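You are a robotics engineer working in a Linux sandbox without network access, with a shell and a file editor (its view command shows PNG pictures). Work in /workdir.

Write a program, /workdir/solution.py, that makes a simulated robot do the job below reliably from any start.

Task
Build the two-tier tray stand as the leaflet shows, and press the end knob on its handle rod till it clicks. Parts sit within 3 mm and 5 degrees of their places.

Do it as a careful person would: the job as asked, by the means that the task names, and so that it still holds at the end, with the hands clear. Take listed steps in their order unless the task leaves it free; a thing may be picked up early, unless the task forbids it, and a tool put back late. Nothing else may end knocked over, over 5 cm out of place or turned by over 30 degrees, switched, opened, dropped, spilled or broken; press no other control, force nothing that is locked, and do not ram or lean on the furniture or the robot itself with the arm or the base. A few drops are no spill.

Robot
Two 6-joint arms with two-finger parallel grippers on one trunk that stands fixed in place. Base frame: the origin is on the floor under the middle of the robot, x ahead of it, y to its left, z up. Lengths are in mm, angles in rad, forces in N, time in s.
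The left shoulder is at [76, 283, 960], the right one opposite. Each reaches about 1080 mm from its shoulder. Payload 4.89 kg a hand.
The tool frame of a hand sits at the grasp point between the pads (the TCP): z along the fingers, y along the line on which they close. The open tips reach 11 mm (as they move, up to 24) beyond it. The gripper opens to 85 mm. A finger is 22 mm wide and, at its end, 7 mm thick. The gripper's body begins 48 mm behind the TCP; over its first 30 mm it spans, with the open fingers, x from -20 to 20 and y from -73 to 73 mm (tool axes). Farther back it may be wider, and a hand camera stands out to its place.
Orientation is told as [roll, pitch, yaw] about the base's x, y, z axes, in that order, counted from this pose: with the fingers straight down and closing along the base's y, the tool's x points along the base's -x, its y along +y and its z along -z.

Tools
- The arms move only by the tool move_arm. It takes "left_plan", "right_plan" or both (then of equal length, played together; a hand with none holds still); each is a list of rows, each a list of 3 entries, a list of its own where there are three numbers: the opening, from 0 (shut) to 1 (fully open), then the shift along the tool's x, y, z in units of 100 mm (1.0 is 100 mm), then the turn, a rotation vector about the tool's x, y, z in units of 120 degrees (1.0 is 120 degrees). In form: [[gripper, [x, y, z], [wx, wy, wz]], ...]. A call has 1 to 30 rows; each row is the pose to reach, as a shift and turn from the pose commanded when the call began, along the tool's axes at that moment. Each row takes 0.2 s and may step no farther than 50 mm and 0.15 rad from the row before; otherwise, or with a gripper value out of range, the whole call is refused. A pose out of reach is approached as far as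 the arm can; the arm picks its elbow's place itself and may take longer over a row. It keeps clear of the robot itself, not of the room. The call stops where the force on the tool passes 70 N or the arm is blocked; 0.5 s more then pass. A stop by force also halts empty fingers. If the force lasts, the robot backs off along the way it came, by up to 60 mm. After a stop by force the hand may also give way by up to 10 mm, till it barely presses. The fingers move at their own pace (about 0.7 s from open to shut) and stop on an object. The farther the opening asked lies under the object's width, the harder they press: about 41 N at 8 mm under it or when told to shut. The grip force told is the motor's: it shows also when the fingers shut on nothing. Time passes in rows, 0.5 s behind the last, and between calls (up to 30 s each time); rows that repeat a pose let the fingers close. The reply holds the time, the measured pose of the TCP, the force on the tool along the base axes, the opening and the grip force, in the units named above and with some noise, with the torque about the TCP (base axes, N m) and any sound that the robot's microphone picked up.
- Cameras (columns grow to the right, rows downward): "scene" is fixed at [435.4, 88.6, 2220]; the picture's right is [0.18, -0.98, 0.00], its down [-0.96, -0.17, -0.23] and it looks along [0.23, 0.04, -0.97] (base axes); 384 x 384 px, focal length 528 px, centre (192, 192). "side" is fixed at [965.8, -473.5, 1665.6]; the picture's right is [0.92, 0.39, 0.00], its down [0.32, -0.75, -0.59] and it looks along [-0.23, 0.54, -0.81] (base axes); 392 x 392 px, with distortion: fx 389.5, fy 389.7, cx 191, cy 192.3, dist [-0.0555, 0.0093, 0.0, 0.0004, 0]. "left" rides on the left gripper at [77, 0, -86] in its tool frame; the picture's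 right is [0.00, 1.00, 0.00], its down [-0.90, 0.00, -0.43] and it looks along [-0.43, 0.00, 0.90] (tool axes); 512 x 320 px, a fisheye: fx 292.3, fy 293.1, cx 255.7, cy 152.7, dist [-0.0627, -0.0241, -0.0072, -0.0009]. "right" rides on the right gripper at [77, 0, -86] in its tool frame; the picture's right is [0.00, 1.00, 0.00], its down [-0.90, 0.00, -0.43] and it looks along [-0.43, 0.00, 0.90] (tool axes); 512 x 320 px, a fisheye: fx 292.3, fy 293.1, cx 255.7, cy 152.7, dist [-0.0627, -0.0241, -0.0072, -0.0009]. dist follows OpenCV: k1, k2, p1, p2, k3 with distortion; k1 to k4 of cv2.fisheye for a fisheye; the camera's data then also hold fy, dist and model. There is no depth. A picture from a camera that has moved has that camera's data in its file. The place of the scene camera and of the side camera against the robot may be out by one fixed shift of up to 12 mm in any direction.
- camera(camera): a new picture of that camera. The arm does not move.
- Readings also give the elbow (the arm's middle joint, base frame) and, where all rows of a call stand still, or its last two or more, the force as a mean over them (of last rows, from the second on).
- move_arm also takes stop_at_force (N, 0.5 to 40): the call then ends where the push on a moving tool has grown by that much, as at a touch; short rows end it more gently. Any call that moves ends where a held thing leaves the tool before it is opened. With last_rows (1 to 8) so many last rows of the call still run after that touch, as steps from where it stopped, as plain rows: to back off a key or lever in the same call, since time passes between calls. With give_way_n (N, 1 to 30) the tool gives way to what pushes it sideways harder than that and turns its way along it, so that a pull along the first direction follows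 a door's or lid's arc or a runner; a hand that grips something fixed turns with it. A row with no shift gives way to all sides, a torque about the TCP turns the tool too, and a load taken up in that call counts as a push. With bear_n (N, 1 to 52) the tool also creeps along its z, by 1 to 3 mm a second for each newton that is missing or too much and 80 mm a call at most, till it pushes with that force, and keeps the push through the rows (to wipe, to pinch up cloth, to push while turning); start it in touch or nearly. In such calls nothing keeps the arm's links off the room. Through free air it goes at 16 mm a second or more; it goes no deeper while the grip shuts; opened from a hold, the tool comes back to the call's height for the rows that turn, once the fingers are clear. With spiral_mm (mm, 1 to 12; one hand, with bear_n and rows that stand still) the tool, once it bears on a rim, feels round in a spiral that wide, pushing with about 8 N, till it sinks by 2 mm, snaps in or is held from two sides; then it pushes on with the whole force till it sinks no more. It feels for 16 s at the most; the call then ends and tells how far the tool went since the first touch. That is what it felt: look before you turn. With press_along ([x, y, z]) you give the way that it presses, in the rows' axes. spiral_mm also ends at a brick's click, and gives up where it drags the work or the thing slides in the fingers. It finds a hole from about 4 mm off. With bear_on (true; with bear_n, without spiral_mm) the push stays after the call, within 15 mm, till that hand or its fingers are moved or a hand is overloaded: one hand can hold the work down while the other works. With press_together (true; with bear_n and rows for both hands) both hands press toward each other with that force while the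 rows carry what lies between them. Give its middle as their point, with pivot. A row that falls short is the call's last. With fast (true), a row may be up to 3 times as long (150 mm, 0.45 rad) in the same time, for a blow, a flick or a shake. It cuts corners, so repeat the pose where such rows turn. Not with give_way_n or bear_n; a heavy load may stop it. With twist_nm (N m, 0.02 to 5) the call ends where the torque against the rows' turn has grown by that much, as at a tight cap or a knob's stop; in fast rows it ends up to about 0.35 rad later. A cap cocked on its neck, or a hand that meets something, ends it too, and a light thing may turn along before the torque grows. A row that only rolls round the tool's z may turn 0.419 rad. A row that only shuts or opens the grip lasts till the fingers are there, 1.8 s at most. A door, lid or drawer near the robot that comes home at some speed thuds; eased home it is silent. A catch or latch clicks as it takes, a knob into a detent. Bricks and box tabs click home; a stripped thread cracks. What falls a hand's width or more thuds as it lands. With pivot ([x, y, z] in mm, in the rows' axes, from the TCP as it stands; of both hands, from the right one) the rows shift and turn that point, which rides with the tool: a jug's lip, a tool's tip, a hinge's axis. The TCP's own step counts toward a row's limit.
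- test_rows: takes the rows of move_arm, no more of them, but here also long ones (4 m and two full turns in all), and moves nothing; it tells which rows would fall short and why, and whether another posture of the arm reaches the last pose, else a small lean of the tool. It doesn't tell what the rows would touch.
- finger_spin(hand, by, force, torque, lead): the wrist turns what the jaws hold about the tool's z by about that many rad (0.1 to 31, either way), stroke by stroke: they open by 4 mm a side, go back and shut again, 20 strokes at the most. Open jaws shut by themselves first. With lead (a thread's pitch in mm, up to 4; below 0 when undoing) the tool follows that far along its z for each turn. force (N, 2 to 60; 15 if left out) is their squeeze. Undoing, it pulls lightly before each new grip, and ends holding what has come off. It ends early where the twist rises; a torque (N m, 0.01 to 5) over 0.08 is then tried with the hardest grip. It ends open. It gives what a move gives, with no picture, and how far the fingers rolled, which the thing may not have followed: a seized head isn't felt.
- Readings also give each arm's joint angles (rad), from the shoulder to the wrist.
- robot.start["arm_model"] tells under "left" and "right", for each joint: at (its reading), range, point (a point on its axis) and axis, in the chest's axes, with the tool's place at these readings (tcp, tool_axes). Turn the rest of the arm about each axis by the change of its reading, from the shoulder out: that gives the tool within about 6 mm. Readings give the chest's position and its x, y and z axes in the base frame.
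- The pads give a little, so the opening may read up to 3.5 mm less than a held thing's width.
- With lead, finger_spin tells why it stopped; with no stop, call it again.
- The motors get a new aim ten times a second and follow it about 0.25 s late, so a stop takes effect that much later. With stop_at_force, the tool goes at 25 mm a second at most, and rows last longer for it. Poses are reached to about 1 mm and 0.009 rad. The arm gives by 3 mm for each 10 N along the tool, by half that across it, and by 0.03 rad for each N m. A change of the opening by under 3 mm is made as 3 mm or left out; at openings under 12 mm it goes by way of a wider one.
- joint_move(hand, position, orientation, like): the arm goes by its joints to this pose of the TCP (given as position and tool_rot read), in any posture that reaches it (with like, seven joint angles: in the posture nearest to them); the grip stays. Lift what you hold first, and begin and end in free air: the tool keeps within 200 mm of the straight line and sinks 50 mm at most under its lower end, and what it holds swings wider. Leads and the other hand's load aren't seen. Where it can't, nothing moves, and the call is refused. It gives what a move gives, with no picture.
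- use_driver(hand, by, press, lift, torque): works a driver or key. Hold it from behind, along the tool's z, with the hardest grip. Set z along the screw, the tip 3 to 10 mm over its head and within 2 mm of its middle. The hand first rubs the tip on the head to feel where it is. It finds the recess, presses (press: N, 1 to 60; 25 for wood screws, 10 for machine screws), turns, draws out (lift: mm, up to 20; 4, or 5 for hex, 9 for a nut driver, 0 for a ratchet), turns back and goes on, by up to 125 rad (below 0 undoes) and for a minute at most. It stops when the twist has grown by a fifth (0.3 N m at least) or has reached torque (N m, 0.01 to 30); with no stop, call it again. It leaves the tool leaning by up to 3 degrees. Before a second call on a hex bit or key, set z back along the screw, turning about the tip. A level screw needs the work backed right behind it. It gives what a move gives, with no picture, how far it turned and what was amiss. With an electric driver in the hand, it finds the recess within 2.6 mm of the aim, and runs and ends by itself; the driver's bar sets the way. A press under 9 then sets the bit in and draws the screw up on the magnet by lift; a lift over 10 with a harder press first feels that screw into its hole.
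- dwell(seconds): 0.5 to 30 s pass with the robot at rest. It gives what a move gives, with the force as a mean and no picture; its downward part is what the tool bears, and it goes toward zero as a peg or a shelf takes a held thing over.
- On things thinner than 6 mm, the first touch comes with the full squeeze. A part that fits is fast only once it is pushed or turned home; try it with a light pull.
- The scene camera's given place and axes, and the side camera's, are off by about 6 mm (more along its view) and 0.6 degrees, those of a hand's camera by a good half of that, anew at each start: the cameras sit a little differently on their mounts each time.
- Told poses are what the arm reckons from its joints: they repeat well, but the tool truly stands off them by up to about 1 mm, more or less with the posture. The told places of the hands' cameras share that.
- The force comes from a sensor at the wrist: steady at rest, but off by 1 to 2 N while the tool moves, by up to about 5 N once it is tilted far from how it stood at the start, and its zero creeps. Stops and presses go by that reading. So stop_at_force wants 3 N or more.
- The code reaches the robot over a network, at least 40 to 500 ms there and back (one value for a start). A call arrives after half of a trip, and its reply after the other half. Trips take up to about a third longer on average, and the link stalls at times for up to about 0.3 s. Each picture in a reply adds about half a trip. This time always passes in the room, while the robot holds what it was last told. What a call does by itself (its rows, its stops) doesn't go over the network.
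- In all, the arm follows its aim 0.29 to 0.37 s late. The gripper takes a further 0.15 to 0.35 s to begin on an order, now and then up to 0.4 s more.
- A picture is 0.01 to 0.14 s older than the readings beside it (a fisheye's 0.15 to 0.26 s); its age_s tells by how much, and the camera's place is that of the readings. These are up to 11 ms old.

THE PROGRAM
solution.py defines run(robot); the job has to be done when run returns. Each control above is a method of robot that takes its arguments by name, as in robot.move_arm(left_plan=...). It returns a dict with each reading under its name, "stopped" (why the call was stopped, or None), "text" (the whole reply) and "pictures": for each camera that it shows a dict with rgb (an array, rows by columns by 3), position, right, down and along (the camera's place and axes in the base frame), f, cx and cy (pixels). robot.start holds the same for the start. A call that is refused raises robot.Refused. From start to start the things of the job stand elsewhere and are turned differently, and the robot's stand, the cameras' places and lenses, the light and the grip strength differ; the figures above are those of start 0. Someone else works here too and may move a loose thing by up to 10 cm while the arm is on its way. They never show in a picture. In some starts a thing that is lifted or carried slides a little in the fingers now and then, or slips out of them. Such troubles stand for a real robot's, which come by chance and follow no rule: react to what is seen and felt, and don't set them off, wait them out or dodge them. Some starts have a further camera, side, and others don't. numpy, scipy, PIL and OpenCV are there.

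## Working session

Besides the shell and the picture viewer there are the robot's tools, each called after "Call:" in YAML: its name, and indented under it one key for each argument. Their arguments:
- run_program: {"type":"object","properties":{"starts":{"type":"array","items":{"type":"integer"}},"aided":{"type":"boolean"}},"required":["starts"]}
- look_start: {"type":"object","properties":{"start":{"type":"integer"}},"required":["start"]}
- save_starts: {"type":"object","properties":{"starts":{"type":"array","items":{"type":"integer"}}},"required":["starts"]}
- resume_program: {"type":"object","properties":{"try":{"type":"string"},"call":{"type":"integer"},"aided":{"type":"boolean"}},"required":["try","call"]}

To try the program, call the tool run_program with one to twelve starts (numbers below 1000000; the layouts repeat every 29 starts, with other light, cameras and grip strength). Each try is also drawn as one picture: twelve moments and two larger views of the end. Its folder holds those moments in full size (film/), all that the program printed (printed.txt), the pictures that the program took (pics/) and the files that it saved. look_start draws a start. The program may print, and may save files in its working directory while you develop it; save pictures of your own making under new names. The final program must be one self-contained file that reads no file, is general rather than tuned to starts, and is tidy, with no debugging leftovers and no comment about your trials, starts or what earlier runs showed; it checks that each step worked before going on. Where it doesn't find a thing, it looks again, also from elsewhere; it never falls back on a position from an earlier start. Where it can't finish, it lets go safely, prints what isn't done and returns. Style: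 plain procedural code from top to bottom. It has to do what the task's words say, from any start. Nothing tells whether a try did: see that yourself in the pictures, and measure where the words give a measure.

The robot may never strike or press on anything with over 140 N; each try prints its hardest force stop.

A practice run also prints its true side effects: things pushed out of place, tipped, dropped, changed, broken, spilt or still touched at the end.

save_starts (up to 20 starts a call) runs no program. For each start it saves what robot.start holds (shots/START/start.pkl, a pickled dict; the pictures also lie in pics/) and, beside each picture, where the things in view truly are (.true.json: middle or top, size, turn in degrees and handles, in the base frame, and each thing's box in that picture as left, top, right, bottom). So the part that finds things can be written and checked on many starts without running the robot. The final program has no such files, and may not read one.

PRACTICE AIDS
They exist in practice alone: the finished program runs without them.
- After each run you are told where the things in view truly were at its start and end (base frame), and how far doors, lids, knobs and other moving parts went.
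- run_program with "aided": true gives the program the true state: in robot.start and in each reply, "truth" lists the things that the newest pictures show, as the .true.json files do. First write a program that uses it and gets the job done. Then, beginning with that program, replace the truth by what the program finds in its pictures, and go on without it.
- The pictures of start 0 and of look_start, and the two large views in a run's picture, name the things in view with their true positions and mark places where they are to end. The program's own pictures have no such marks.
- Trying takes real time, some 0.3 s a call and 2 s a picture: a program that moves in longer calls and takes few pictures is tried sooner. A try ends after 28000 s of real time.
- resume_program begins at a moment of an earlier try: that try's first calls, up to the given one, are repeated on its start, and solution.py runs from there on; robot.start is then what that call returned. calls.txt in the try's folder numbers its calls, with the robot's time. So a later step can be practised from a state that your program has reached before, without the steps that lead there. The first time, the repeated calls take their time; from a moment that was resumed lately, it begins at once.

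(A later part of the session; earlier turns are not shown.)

View /workdir/runs/038_start1019/film.png

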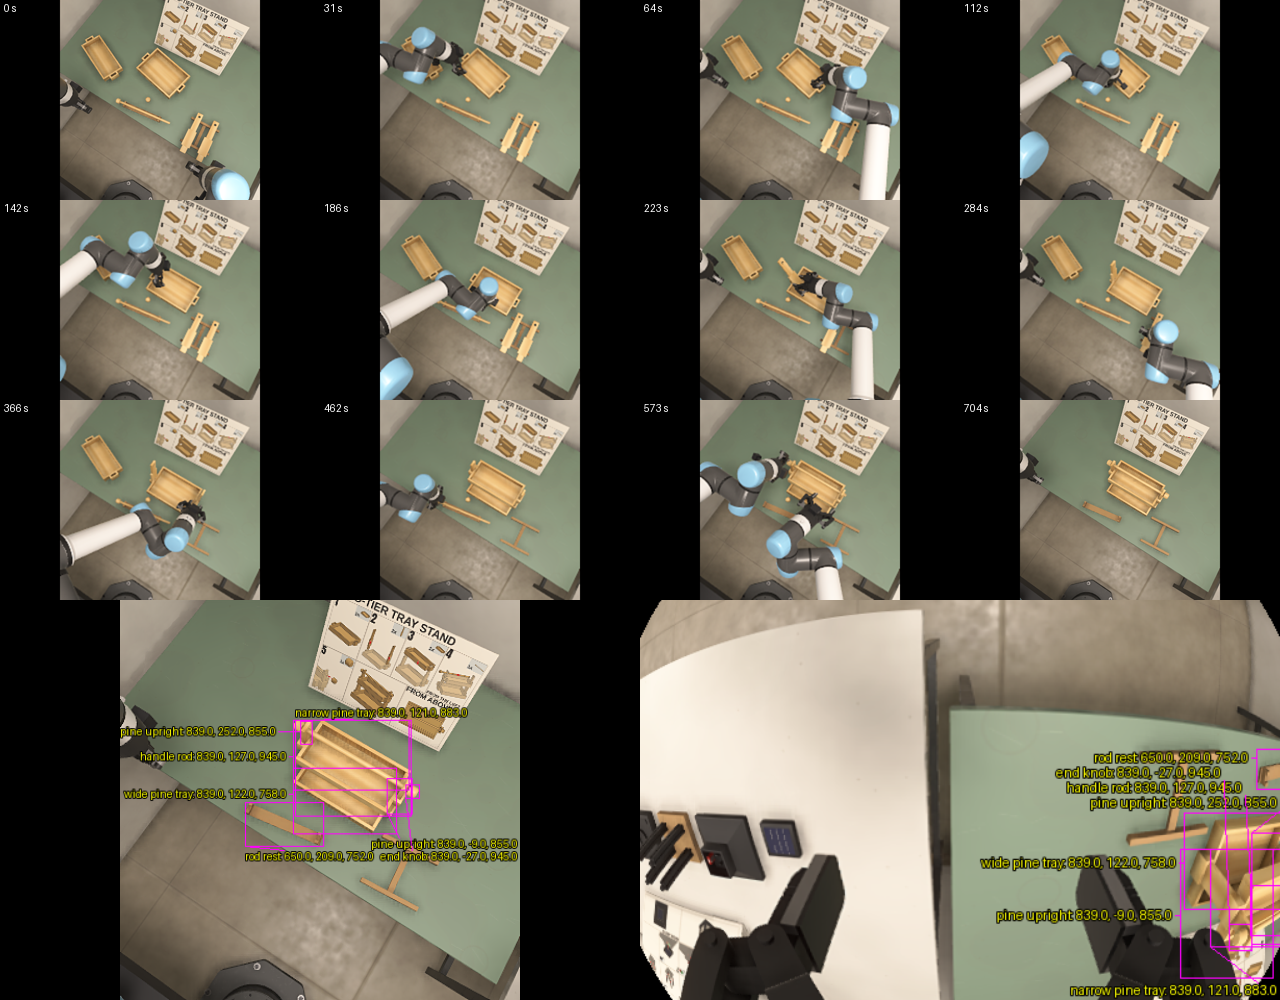

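View /workdir/runs/038_start1013/film.png

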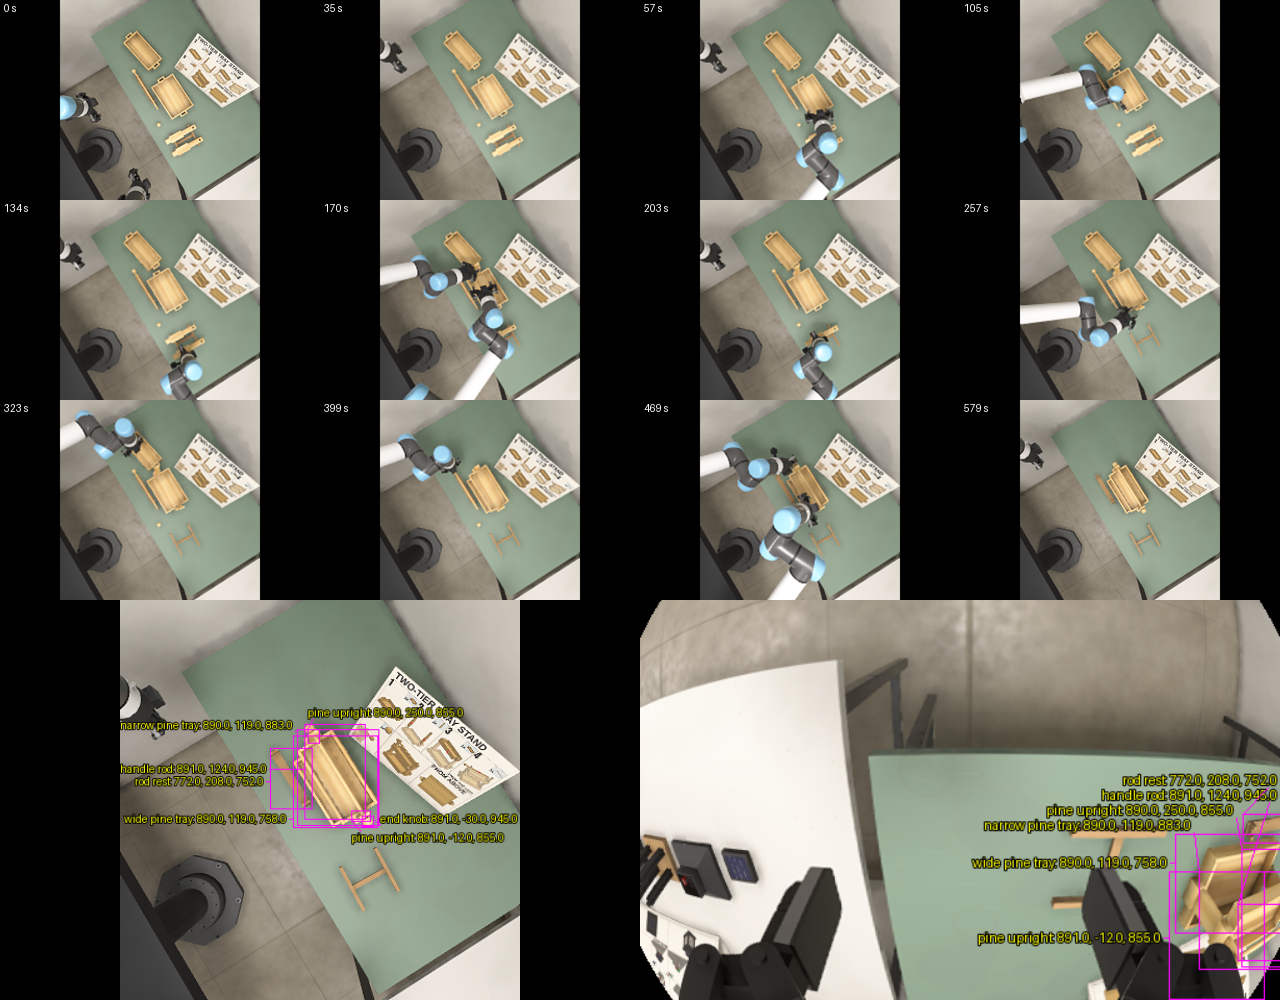

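View /workdir/runs/038_start1020/film.png

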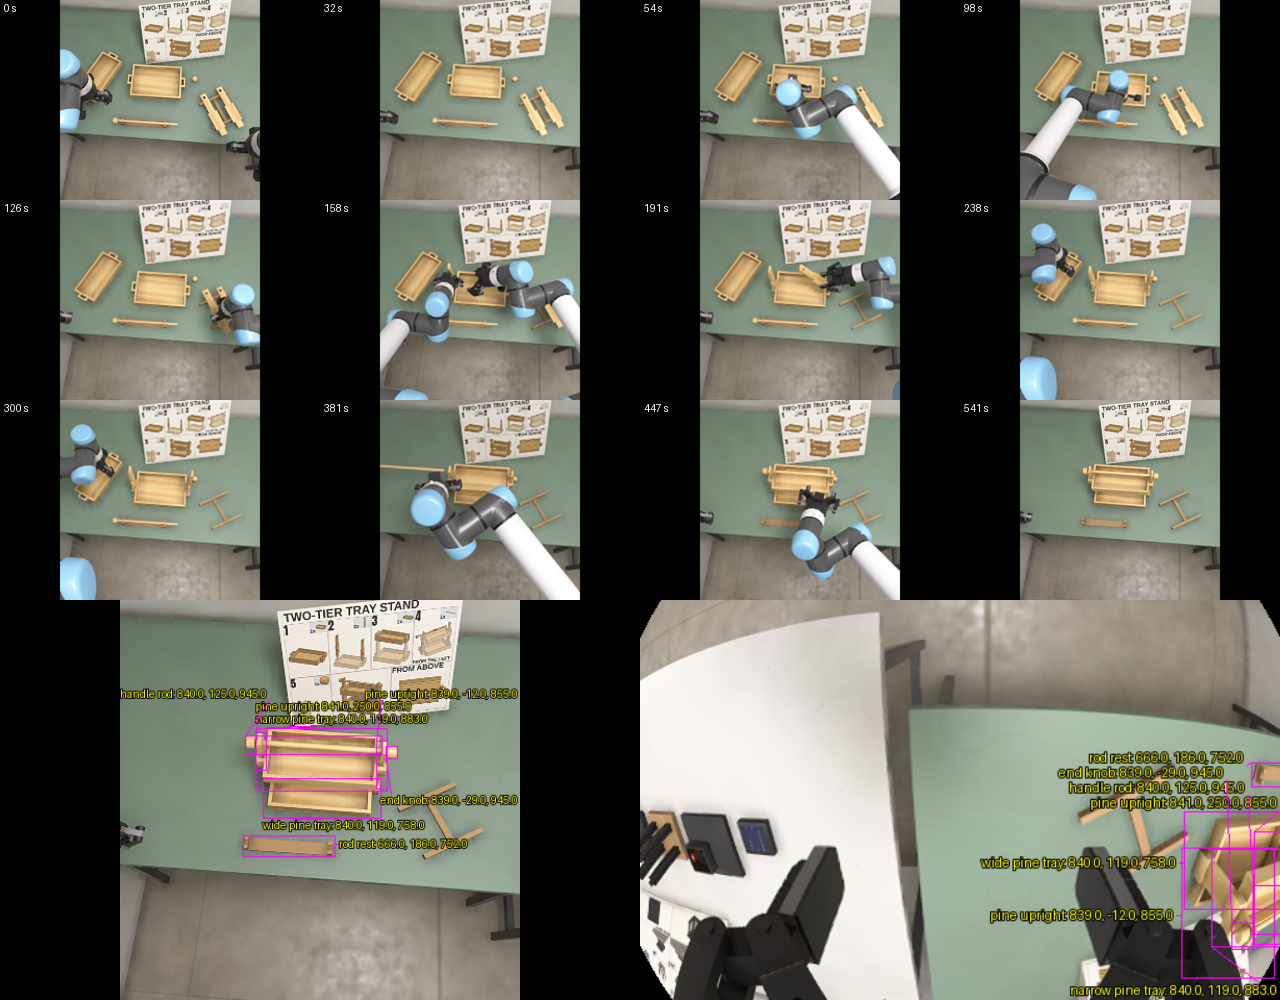

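Call:
run_program:
  starts: [1025,1026,1027,1028,1029]

```text
start 1025: the program ran to its end; ended at 611 s after 282 calls; force stops 0; side effects: none; picture: runs/039_start1025/film.png
truly, at the start (base frame, mm): wide pine tray middle [905.0, 148.0, 758.0], turned -180.0 degrees; narrow pine tray middle [897.0, 466.0, 758.0], turned -37.0 degrees; pine upright middle [918.0, -133.0, 761.0], turned -170.0 degrees; pine upright middle [934.0, -222.0, 761.0], turned -170.0 degrees; handle rod middle [705.0, 152.0, 764.0], turned 173.0 degrees; end knob middle [932.0, -29.0, 751.0], turned 133.0 degrees; rod rest middle [705.0, 158.0, 752.0], turned -97.0 degrees; batten rest middle [932.0, -177.0, 748.0], turned -80.0 degrees
truly, at the end (base frame, mm): wide pine tray middle [850.0, 140.0, 758.0], turned -90.0 degrees; narrow pine tray middle [850.0, 139.0, 883.0], turned -90.0 degrees; pine upright middle [850.0, 9.0, 855.0], turned -90.0 degrees; pine upright middle [850.0, 271.0, 855.0], turned -90.0 degrees; handle rod middle [851.0, 145.0, 945.0], turned -180.0 degrees; end knob middle [851.0, -9.0, 945.0], turned 0.0 degrees; rod rest middle [705.0, 158.0, 752.0], turned -97.0 degrees

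start 1026: the program ran to its end; ended at 598 s after 312 calls; force stops 0; side effects: none; picture: runs/039_start1026/film.png
truly, at the start (base frame, mm): wide pine tray middle [851.0, 21.0, 758.0], turned -72.0 degrees; narrow pine tray middle [862.0, 407.0, 758.0], turned 94.0 degrees; pine upright middle [721.0, -231.0, 761.0], turned 168.0 degrees; pine upright middle [702.0, -319.0, 761.0], turned 168.0 degrees; handle rod middle [677.0, 112.0, 764.0], turned 178.0 degrees; end knob middle [853.0, -469.0, 751.0], turned -26.0 degrees; batten rest middle [718.0, -277.0, 748.0], turned -102.0 degrees; rod rest middle [676.0, 119.0, 752.0], turned -92.0 degrees
truly, at the end (base frame, mm): wide pine tray middle [840.0, 90.0, 758.0], turned -90.0 degrees; narrow pine tray middle [839.0, 90.0, 883.0], turned 90.0 degrees; pine upright middle [840.0, 221.0, 855.0], turned -90.0 degrees; pine upright middle [839.0, -41.0, 855.0], turned -90.0 degrees; handle rod middle [840.0, 94.0, 945.0], turned 0.0 degrees; end knob middle [840.0, -60.0, 945.0], turned 180.0 degrees; batten rest middle [718.0, -276.0, 748.0], turned -103.0 degrees
knob: the part slipped out of the right hand

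start 1027: the program ran to its end; ended at 601 s after 283 calls; force stops 0; side effects: none; picture: runs/039_start1027/film.png
truly, at the start (base frame, mm): wide pine tray middle [882.0, 52.0, 758.0], turned -85.0 degrees; narrow pine tray middle [903.0, 377.0, 758.0], turned -34.0 degrees; pine upright middle [846.0, -204.0, 761.0], turned -169.0 degrees; pine upright middle [862.0, -292.0, 761.0], turned -169.0 degrees; handle rod middle [732.0, 29.0, 764.0], turned 178.0 degrees; end knob middle [849.0, -391.0, 751.0], turned 26.0 degrees; batten rest middle [860.0, -247.0, 748.0], turned -79.0 degrees; rod rest middle [732.0, 35.0, 752.0], turned -92.0 degrees
truly, at the end (base frame, mm): wide pine tray middle [870.0, 79.0, 758.0], turned -90.0 degrees; narrow pine tray middle [870.0, 78.0, 883.0], turned -90.0 degrees; pine upright middle [871.0, -52.0, 855.0], turned -90.0 degrees; pine upright middle [870.0, 210.0, 855.0], turned -90.0 degrees; handle rod middle [870.0, 83.0, 945.0], turned -180.0 degrees; end knob middle [872.0, -71.0, 945.0], turned -180.0 degrees

start 1028: the program ran to its end; ended at 520 s after 260 calls; force stops 0; side effects: none; picture: runs/039_start1028/film.png
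truly, at the start (base frame, mm): wide pine tray middle [877.0, 158.0, 758.0], turned 93.0 degrees; narrow pine tray middle [782.0, 484.0, 758.0], turned -104.0 degrees; pine upright middle [703.0, -126.0, 761.0], turned -175.0 degrees; pine upright middle [710.0, -216.0, 761.0], turned -175.0 degrees; handle rod middle [687.0, 117.0, 764.0], turned 167.0 degrees; end knob middle [767.0, -313.0, 751.0], turned -12.0 degrees; batten rest middle [713.0, -171.0, 748.0], turned -85.0 degrees; rod rest middle [688.0, 124.0, 752.0], turned -103.0 degrees
truly, at the end (base frame, mm): wide pine tray middle [877.0, 158.0, 758.0], turned 93.0 degrees; narrow pine tray middle [877.0, 158.0, 883.0], turned -87.0 degrees; pine upright middle [883.0, 27.0, 855.0], turned -87.0 degrees; pine upright middle [870.0, 288.0, 855.0], turned -87.0 degrees; handle rod middle [876.0, 163.0, 945.0], turned 2.0 degrees; end knob middle [883.0, 10.0, 945.0], turned -178.0 degrees; batten rest middle [713.0, -171.0, 748.0], turned -85.0 degrees

start 1029: the program ran to its end; ended at 571 s after 269 calls; force stops 0; side effects: none; picture: runs/039_start1029/film.png
truly, at the start (base frame, mm): wide pine tray middle [848.0, 80.0, 758.0], turned -84.0 degrees; narrow pine tray middle [912.0, 452.0, 758.0], turned 99.0 degrees; pine upright middle [808.0, -246.0, 761.0], turned -169.0 degrees; pine upright middle [825.0, -334.0, 761.0], turned -169.0 degrees; handle rod middle [673.0, 48.0, 764.0], turned 166.0 degrees; end knob middle [797.0, -135.0, 751.0], turned -8.0 degrees; rod rest middle [674.0, 54.0, 752.0], turned -104.0 degrees; batten rest middle [823.0, -289.0, 748.0], turned -79.0 degrees
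truly, at the end (base frame, mm): wide pine tray middle [847.0, 79.0, 758.0], turned -84.0 degrees; narrow pine tray middle [847.0, 79.0, 883.0], turned 96.0 degrees; pine upright middle [834.0, 209.0, 855.0], turned -84.0 degrees; pine upright middle [861.0, -51.0, 855.0], turned -84.0 degrees; handle rod middle [847.0, 83.0, 945.0], turned 6.0 degrees; end knob middle [863.0, -70.0, 945.0], turned -174.0 degrees; batten rest middle [823.0, -289.0, 748.0], turned -79.0 degrees
```

```bash
cd /workdir && cat > /tmp/m.py <<'E'
import numpy as np
# wide xy+yaw, narrow, upright, upright, rod, knob (true end places as reported)
D={1013:((890,119,-90),(890,119),(891,-12),(890,250),(891,124),(891,-30)),
1014:((816,17,-93),(816,16),(809,-114),(824,147),(817,21),(808,-133)),
1015:((840,99,90),(840,98),(841,-32),(841,229),(841,103),(841,-51)),
1016:((839,30,-90),(839,30),(839,-101),(839,161),(839,34),(838,-120)),
1017:((851,57,-89),(851,56),(854,-74),(849,187),(851,61),(855,-93)),
1018:((818,78,-92),(817,77),(812,-53),(822,209),(817,83),(812,-71)),
1019:((839,122,-90),(839,121),(839,-9),(839,252),(839,127),(839,-27)),
1020:((840,119,-90),(840,119),(839,-12),(841,250),(840,125),(839,-29)),
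1021:((851,91,90),(851,90),(851,-40),(851,221),(851,95),(851,-59)),
1022:((836,162,-90),(836,162),(837,31),(835,293),(836,168),(837,14)),
1023:((840,102,-90),(841,101),(841,-29),(840,232),(841,106),(842,-48)),
1024:((870,102,-90),(870,101),(870,-29),(871,232),(870,108),(870,-46)),
1025:((850,140,-90),(850,139),(850,9),(850,271),(851,145),(851,-9)),
1026:((840,90,-90),(839,90),(839,-41),(840,221),(840,94),(840,-60)),
1027:((870,79,-90),(870,78),(871,-52),(870,210),(870,83),(872,-71)),
1028:((877,158,93),(877,158),(883,27),(870,288),(876,163),(883,10)),
1029:((847,79,-84),(847,79),(861,-51),(834,209),(847,83),(863,-70))}
for s,(w,*r) in D.items():
    a=np.radians(w[2]); u=np.array([np.cos(a),np.sin(a)]); u*=np.sign(u[1]); v=np.array([u[1],-u[0]])
    q=[((np.array(p)-w[:2])@v,(np.array(p)-w[:2])@u) for p in r]
    print(s,' '.join('(%4.1f,%6.1f)'%x for x in q),'rod-knob %.1f'%(q[3][1]-q[4][1]))
E
python3 /tmp/m.py; head -5 runs/039_start1026/calls.txt | cut -c1-250
for d in runs/03[789]_start10*; do echo "$d click=$(grep -ci click $d/calls.txt) thud=$(grep -ci thud $d/calls.txt) | $(tr '\n' ';' < $d/printed.txt)"; done; grep -n -i "click" solution.py; md5sum solution.py runs/039_start1029/solution.py
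```

```text
1013 ( 0.0,   0.0) ( 1.0,-131.0) ( 0.0, 131.0) ( 1.0,   5.0) ( 1.0,-149.0) rod-knob 154.0
1014 ( 0.1,  -1.0) (-0.1,-131.2) ( 1.2, 130.2) ( 0.8,   4.0) (-0.1,-150.2) rod-knob 154.3
1015 ( 0.0,  -1.0) ( 1.0,-131.0) ( 1.0, 130.0) ( 1.0,   4.0) ( 1.0,-150.0) rod-knob 154.0
1016 ( 0.0,   0.0) (-0.0,-131.0) ( 0.0, 131.0) ( 0.0,   4.0) (-1.0,-150.0) rod-knob 154.0
1017 (-0.0,  -1.0) ( 0.7,-131.0) ( 0.3, 130.0) ( 0.1,   4.0) ( 1.4,-150.0) rod-knob 154.0
1018 (-1.0,  -1.0) (-1.4,-131.1) (-0.6, 131.1) (-1.2,   5.0) (-0.8,-149.1) rod-knob 154.1
1019 (-0.0,  -1.0) (-0.0,-131.0) ( 0.0, 130.0) ( 0.0,   5.0) (-0.0,-149.0) rod-knob 154.0
1020 ( 0.0,   0.0) (-1.0,-131.0) ( 1.0, 131.0) ( 0.0,   6.0) (-1.0,-148.0) rod-knob 154.0
1021 ( 0.0,  -1.0) ( 0.0,-131.0) (-0.0, 130.0) (-0.0,   4.0) ( 0.0,-150.0) rod-knob 154.0
1022 ( 0.0,   0.0) ( 1.0,-131.0) (-1.0, 131.0) ( 0.0,   6.0) ( 1.0,-148.0) rod-knob 154.0
1023 ( 1.0,  -1.0) ( 1.0,-131.0) ( 0.0, 130.0) ( 1.0,   4.0) ( 2.0,-150.0) rod-knob 154.0
1024 (-0.0,  -1.0) (-0.0,-131.0) ( 1.0, 130.0) ( 0.0,   6.0) (-0.0,-148.0) rod-knob 154.0
1025 (-0.0,  -1.0) (-0.0,-131.0) ( 0.0, 131.0) ( 1.0,   5.0) ( 1.0,-149.0) rod-knob 154.0
1026 (-1.0,   0.0) (-1.0,-131.0) ( 0.0, 131.0) ( 0.0,   4.0) (-0.0,-150.0) rod-knob 154.0
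1027 (-0.0,  -1.0) ( 1.0,-131.0) ( 0.0, 131.0) ( 0.0,   4.0) ( 2.0,-150.0) rod-knob 154.0
1028 ( 0.0,   0.0) (-0.9,-131.1) (-0.2, 130.2) (-0.7,   5.0) (-1.8,-148.1) rod-knob 153.2
1029 ( 0.0,   0.0) ( 0.3,-130.8) ( 0.7, 130.6) ( 0.4,   4.0) ( 0.3,-149.9) rod-knob 153.8
1 2.1 s move_arm
2 4.2 s move_arm
3 6.9 s move_arm
4 7.1 s camera
5 9.2 s move_arm
runs/037_start1001 click=0 thud=0 | 
runs/037_start1002 click=0 thud=0 | 
runs/037_start1003 click=0 thud=0 | knob: the part slipped out of the right hand;
runs/037_start1004 click=0 thud=0 | 
runs/037_start1005 click=0 thud=0 | 
runs/037_start1006 click=0 thud=0 | 
runs/037_start1007 click=0 thud=0 | 
runs/037_start1008 click=0 thud=0 | knob: the part slipped out of the right hand;
runs/037_start1009 click=0 thud=0 | 
runs/037_start1010 click=0 thud=0 | 
runs/037_start1011 click=0 thud=0 | 
runs/037_start1012 click=0 thud=0 | 
runs/038_start1013 click=0 thud=0 | narrow: the part slipped out of the left hand;
runs/038_start1014 click=0 thud=0 | 
runs/038_start1015 click=0 thud=0 | 
runs/038_start1016 click=0 thud=0 | 
runs/038_start1017 click=0 thud=0 | 
runs/038_start1018 click=0 thud=0 | 
runs/038_start1019 click=0 thud=0 | wide: the wide tray is not where it was put;
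runs/038_start1020 click=0 thud=0 | narrow: the part slipped out of the left hand;
runs/038_start1021 click=0 thud=0 | 
runs/038_start1022 click=0 thud=0 | 
runs/038_start1023 click=0 thud=0 | 
runs/038_start1024 click=0 thud=0 | 
runs/039_start1025 click=0 thud=0 | 
runs/039_start1026 click=0 thud=0 | knob: the part slipped out of the right hand;
runs/039_start1027 click=0 thud=0 | 
runs/039_start1028 click=0 thud=0 | 
runs/039_start1029 click=0 thud=0 | 
1943:        home = any(sound in STATE["reading"]["text"] for sound in ("snap", "click")) or (unloaded - force("right")) @ way > 25
1962:    STATE["clicked"] = press_knob()
1964:    if not STATE["clicked"]:
1965:        raise Trouble("the knob did not click")
2002:    if not STATE["held"] and (name != "knob" or STATE["clicked"]):
2045:                 makeshift=False, clicked=False)
34766e908bf3aef23088d3b82c0e699d  solution.py
34766e908bf3aef23088d3b82c0e699d  runs/039_start1029/solution.py
```

View /workdir/runs/039_start1026/film.png

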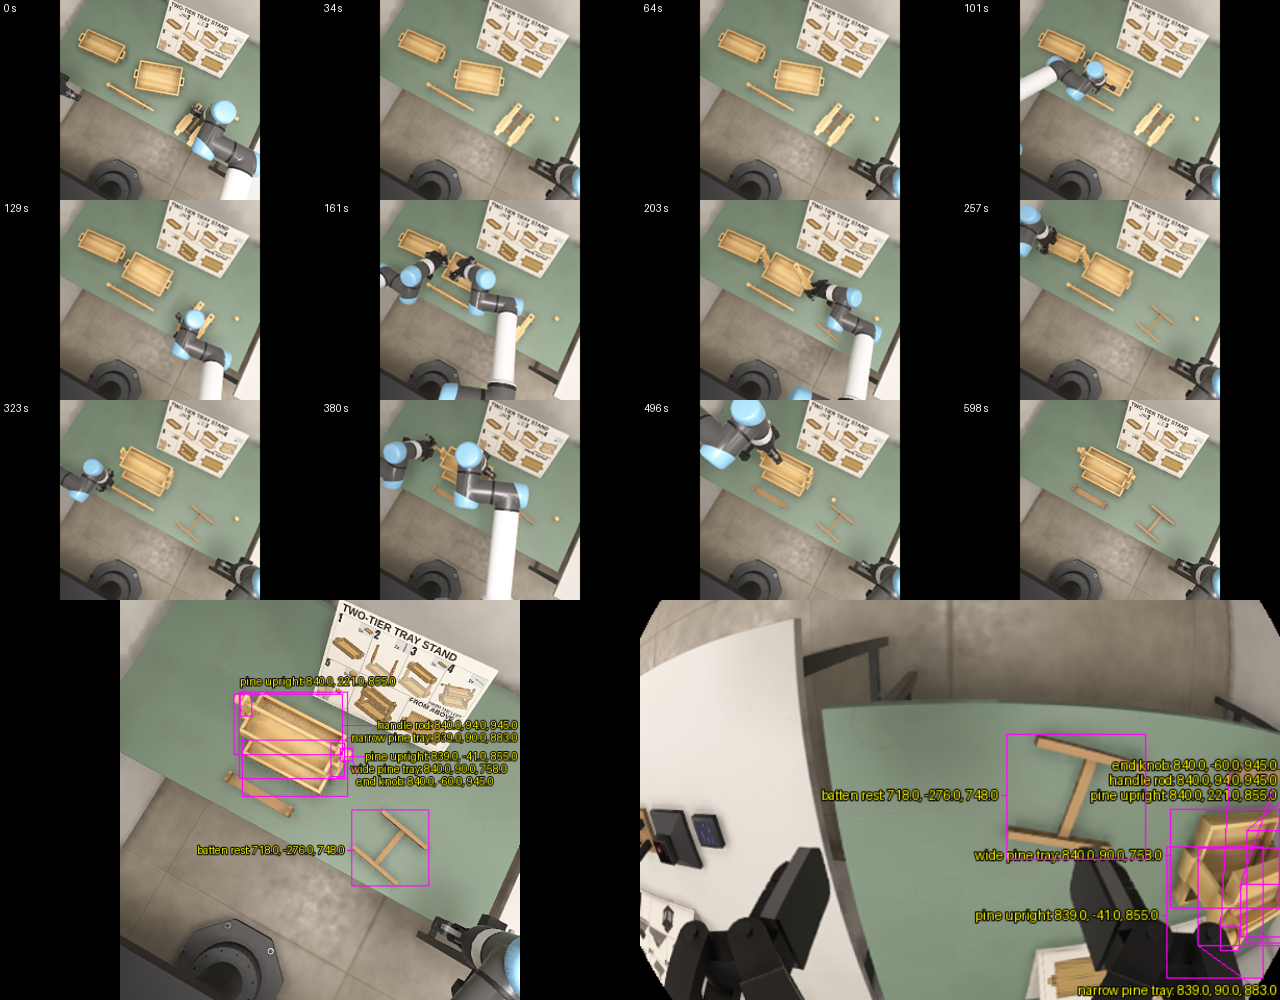

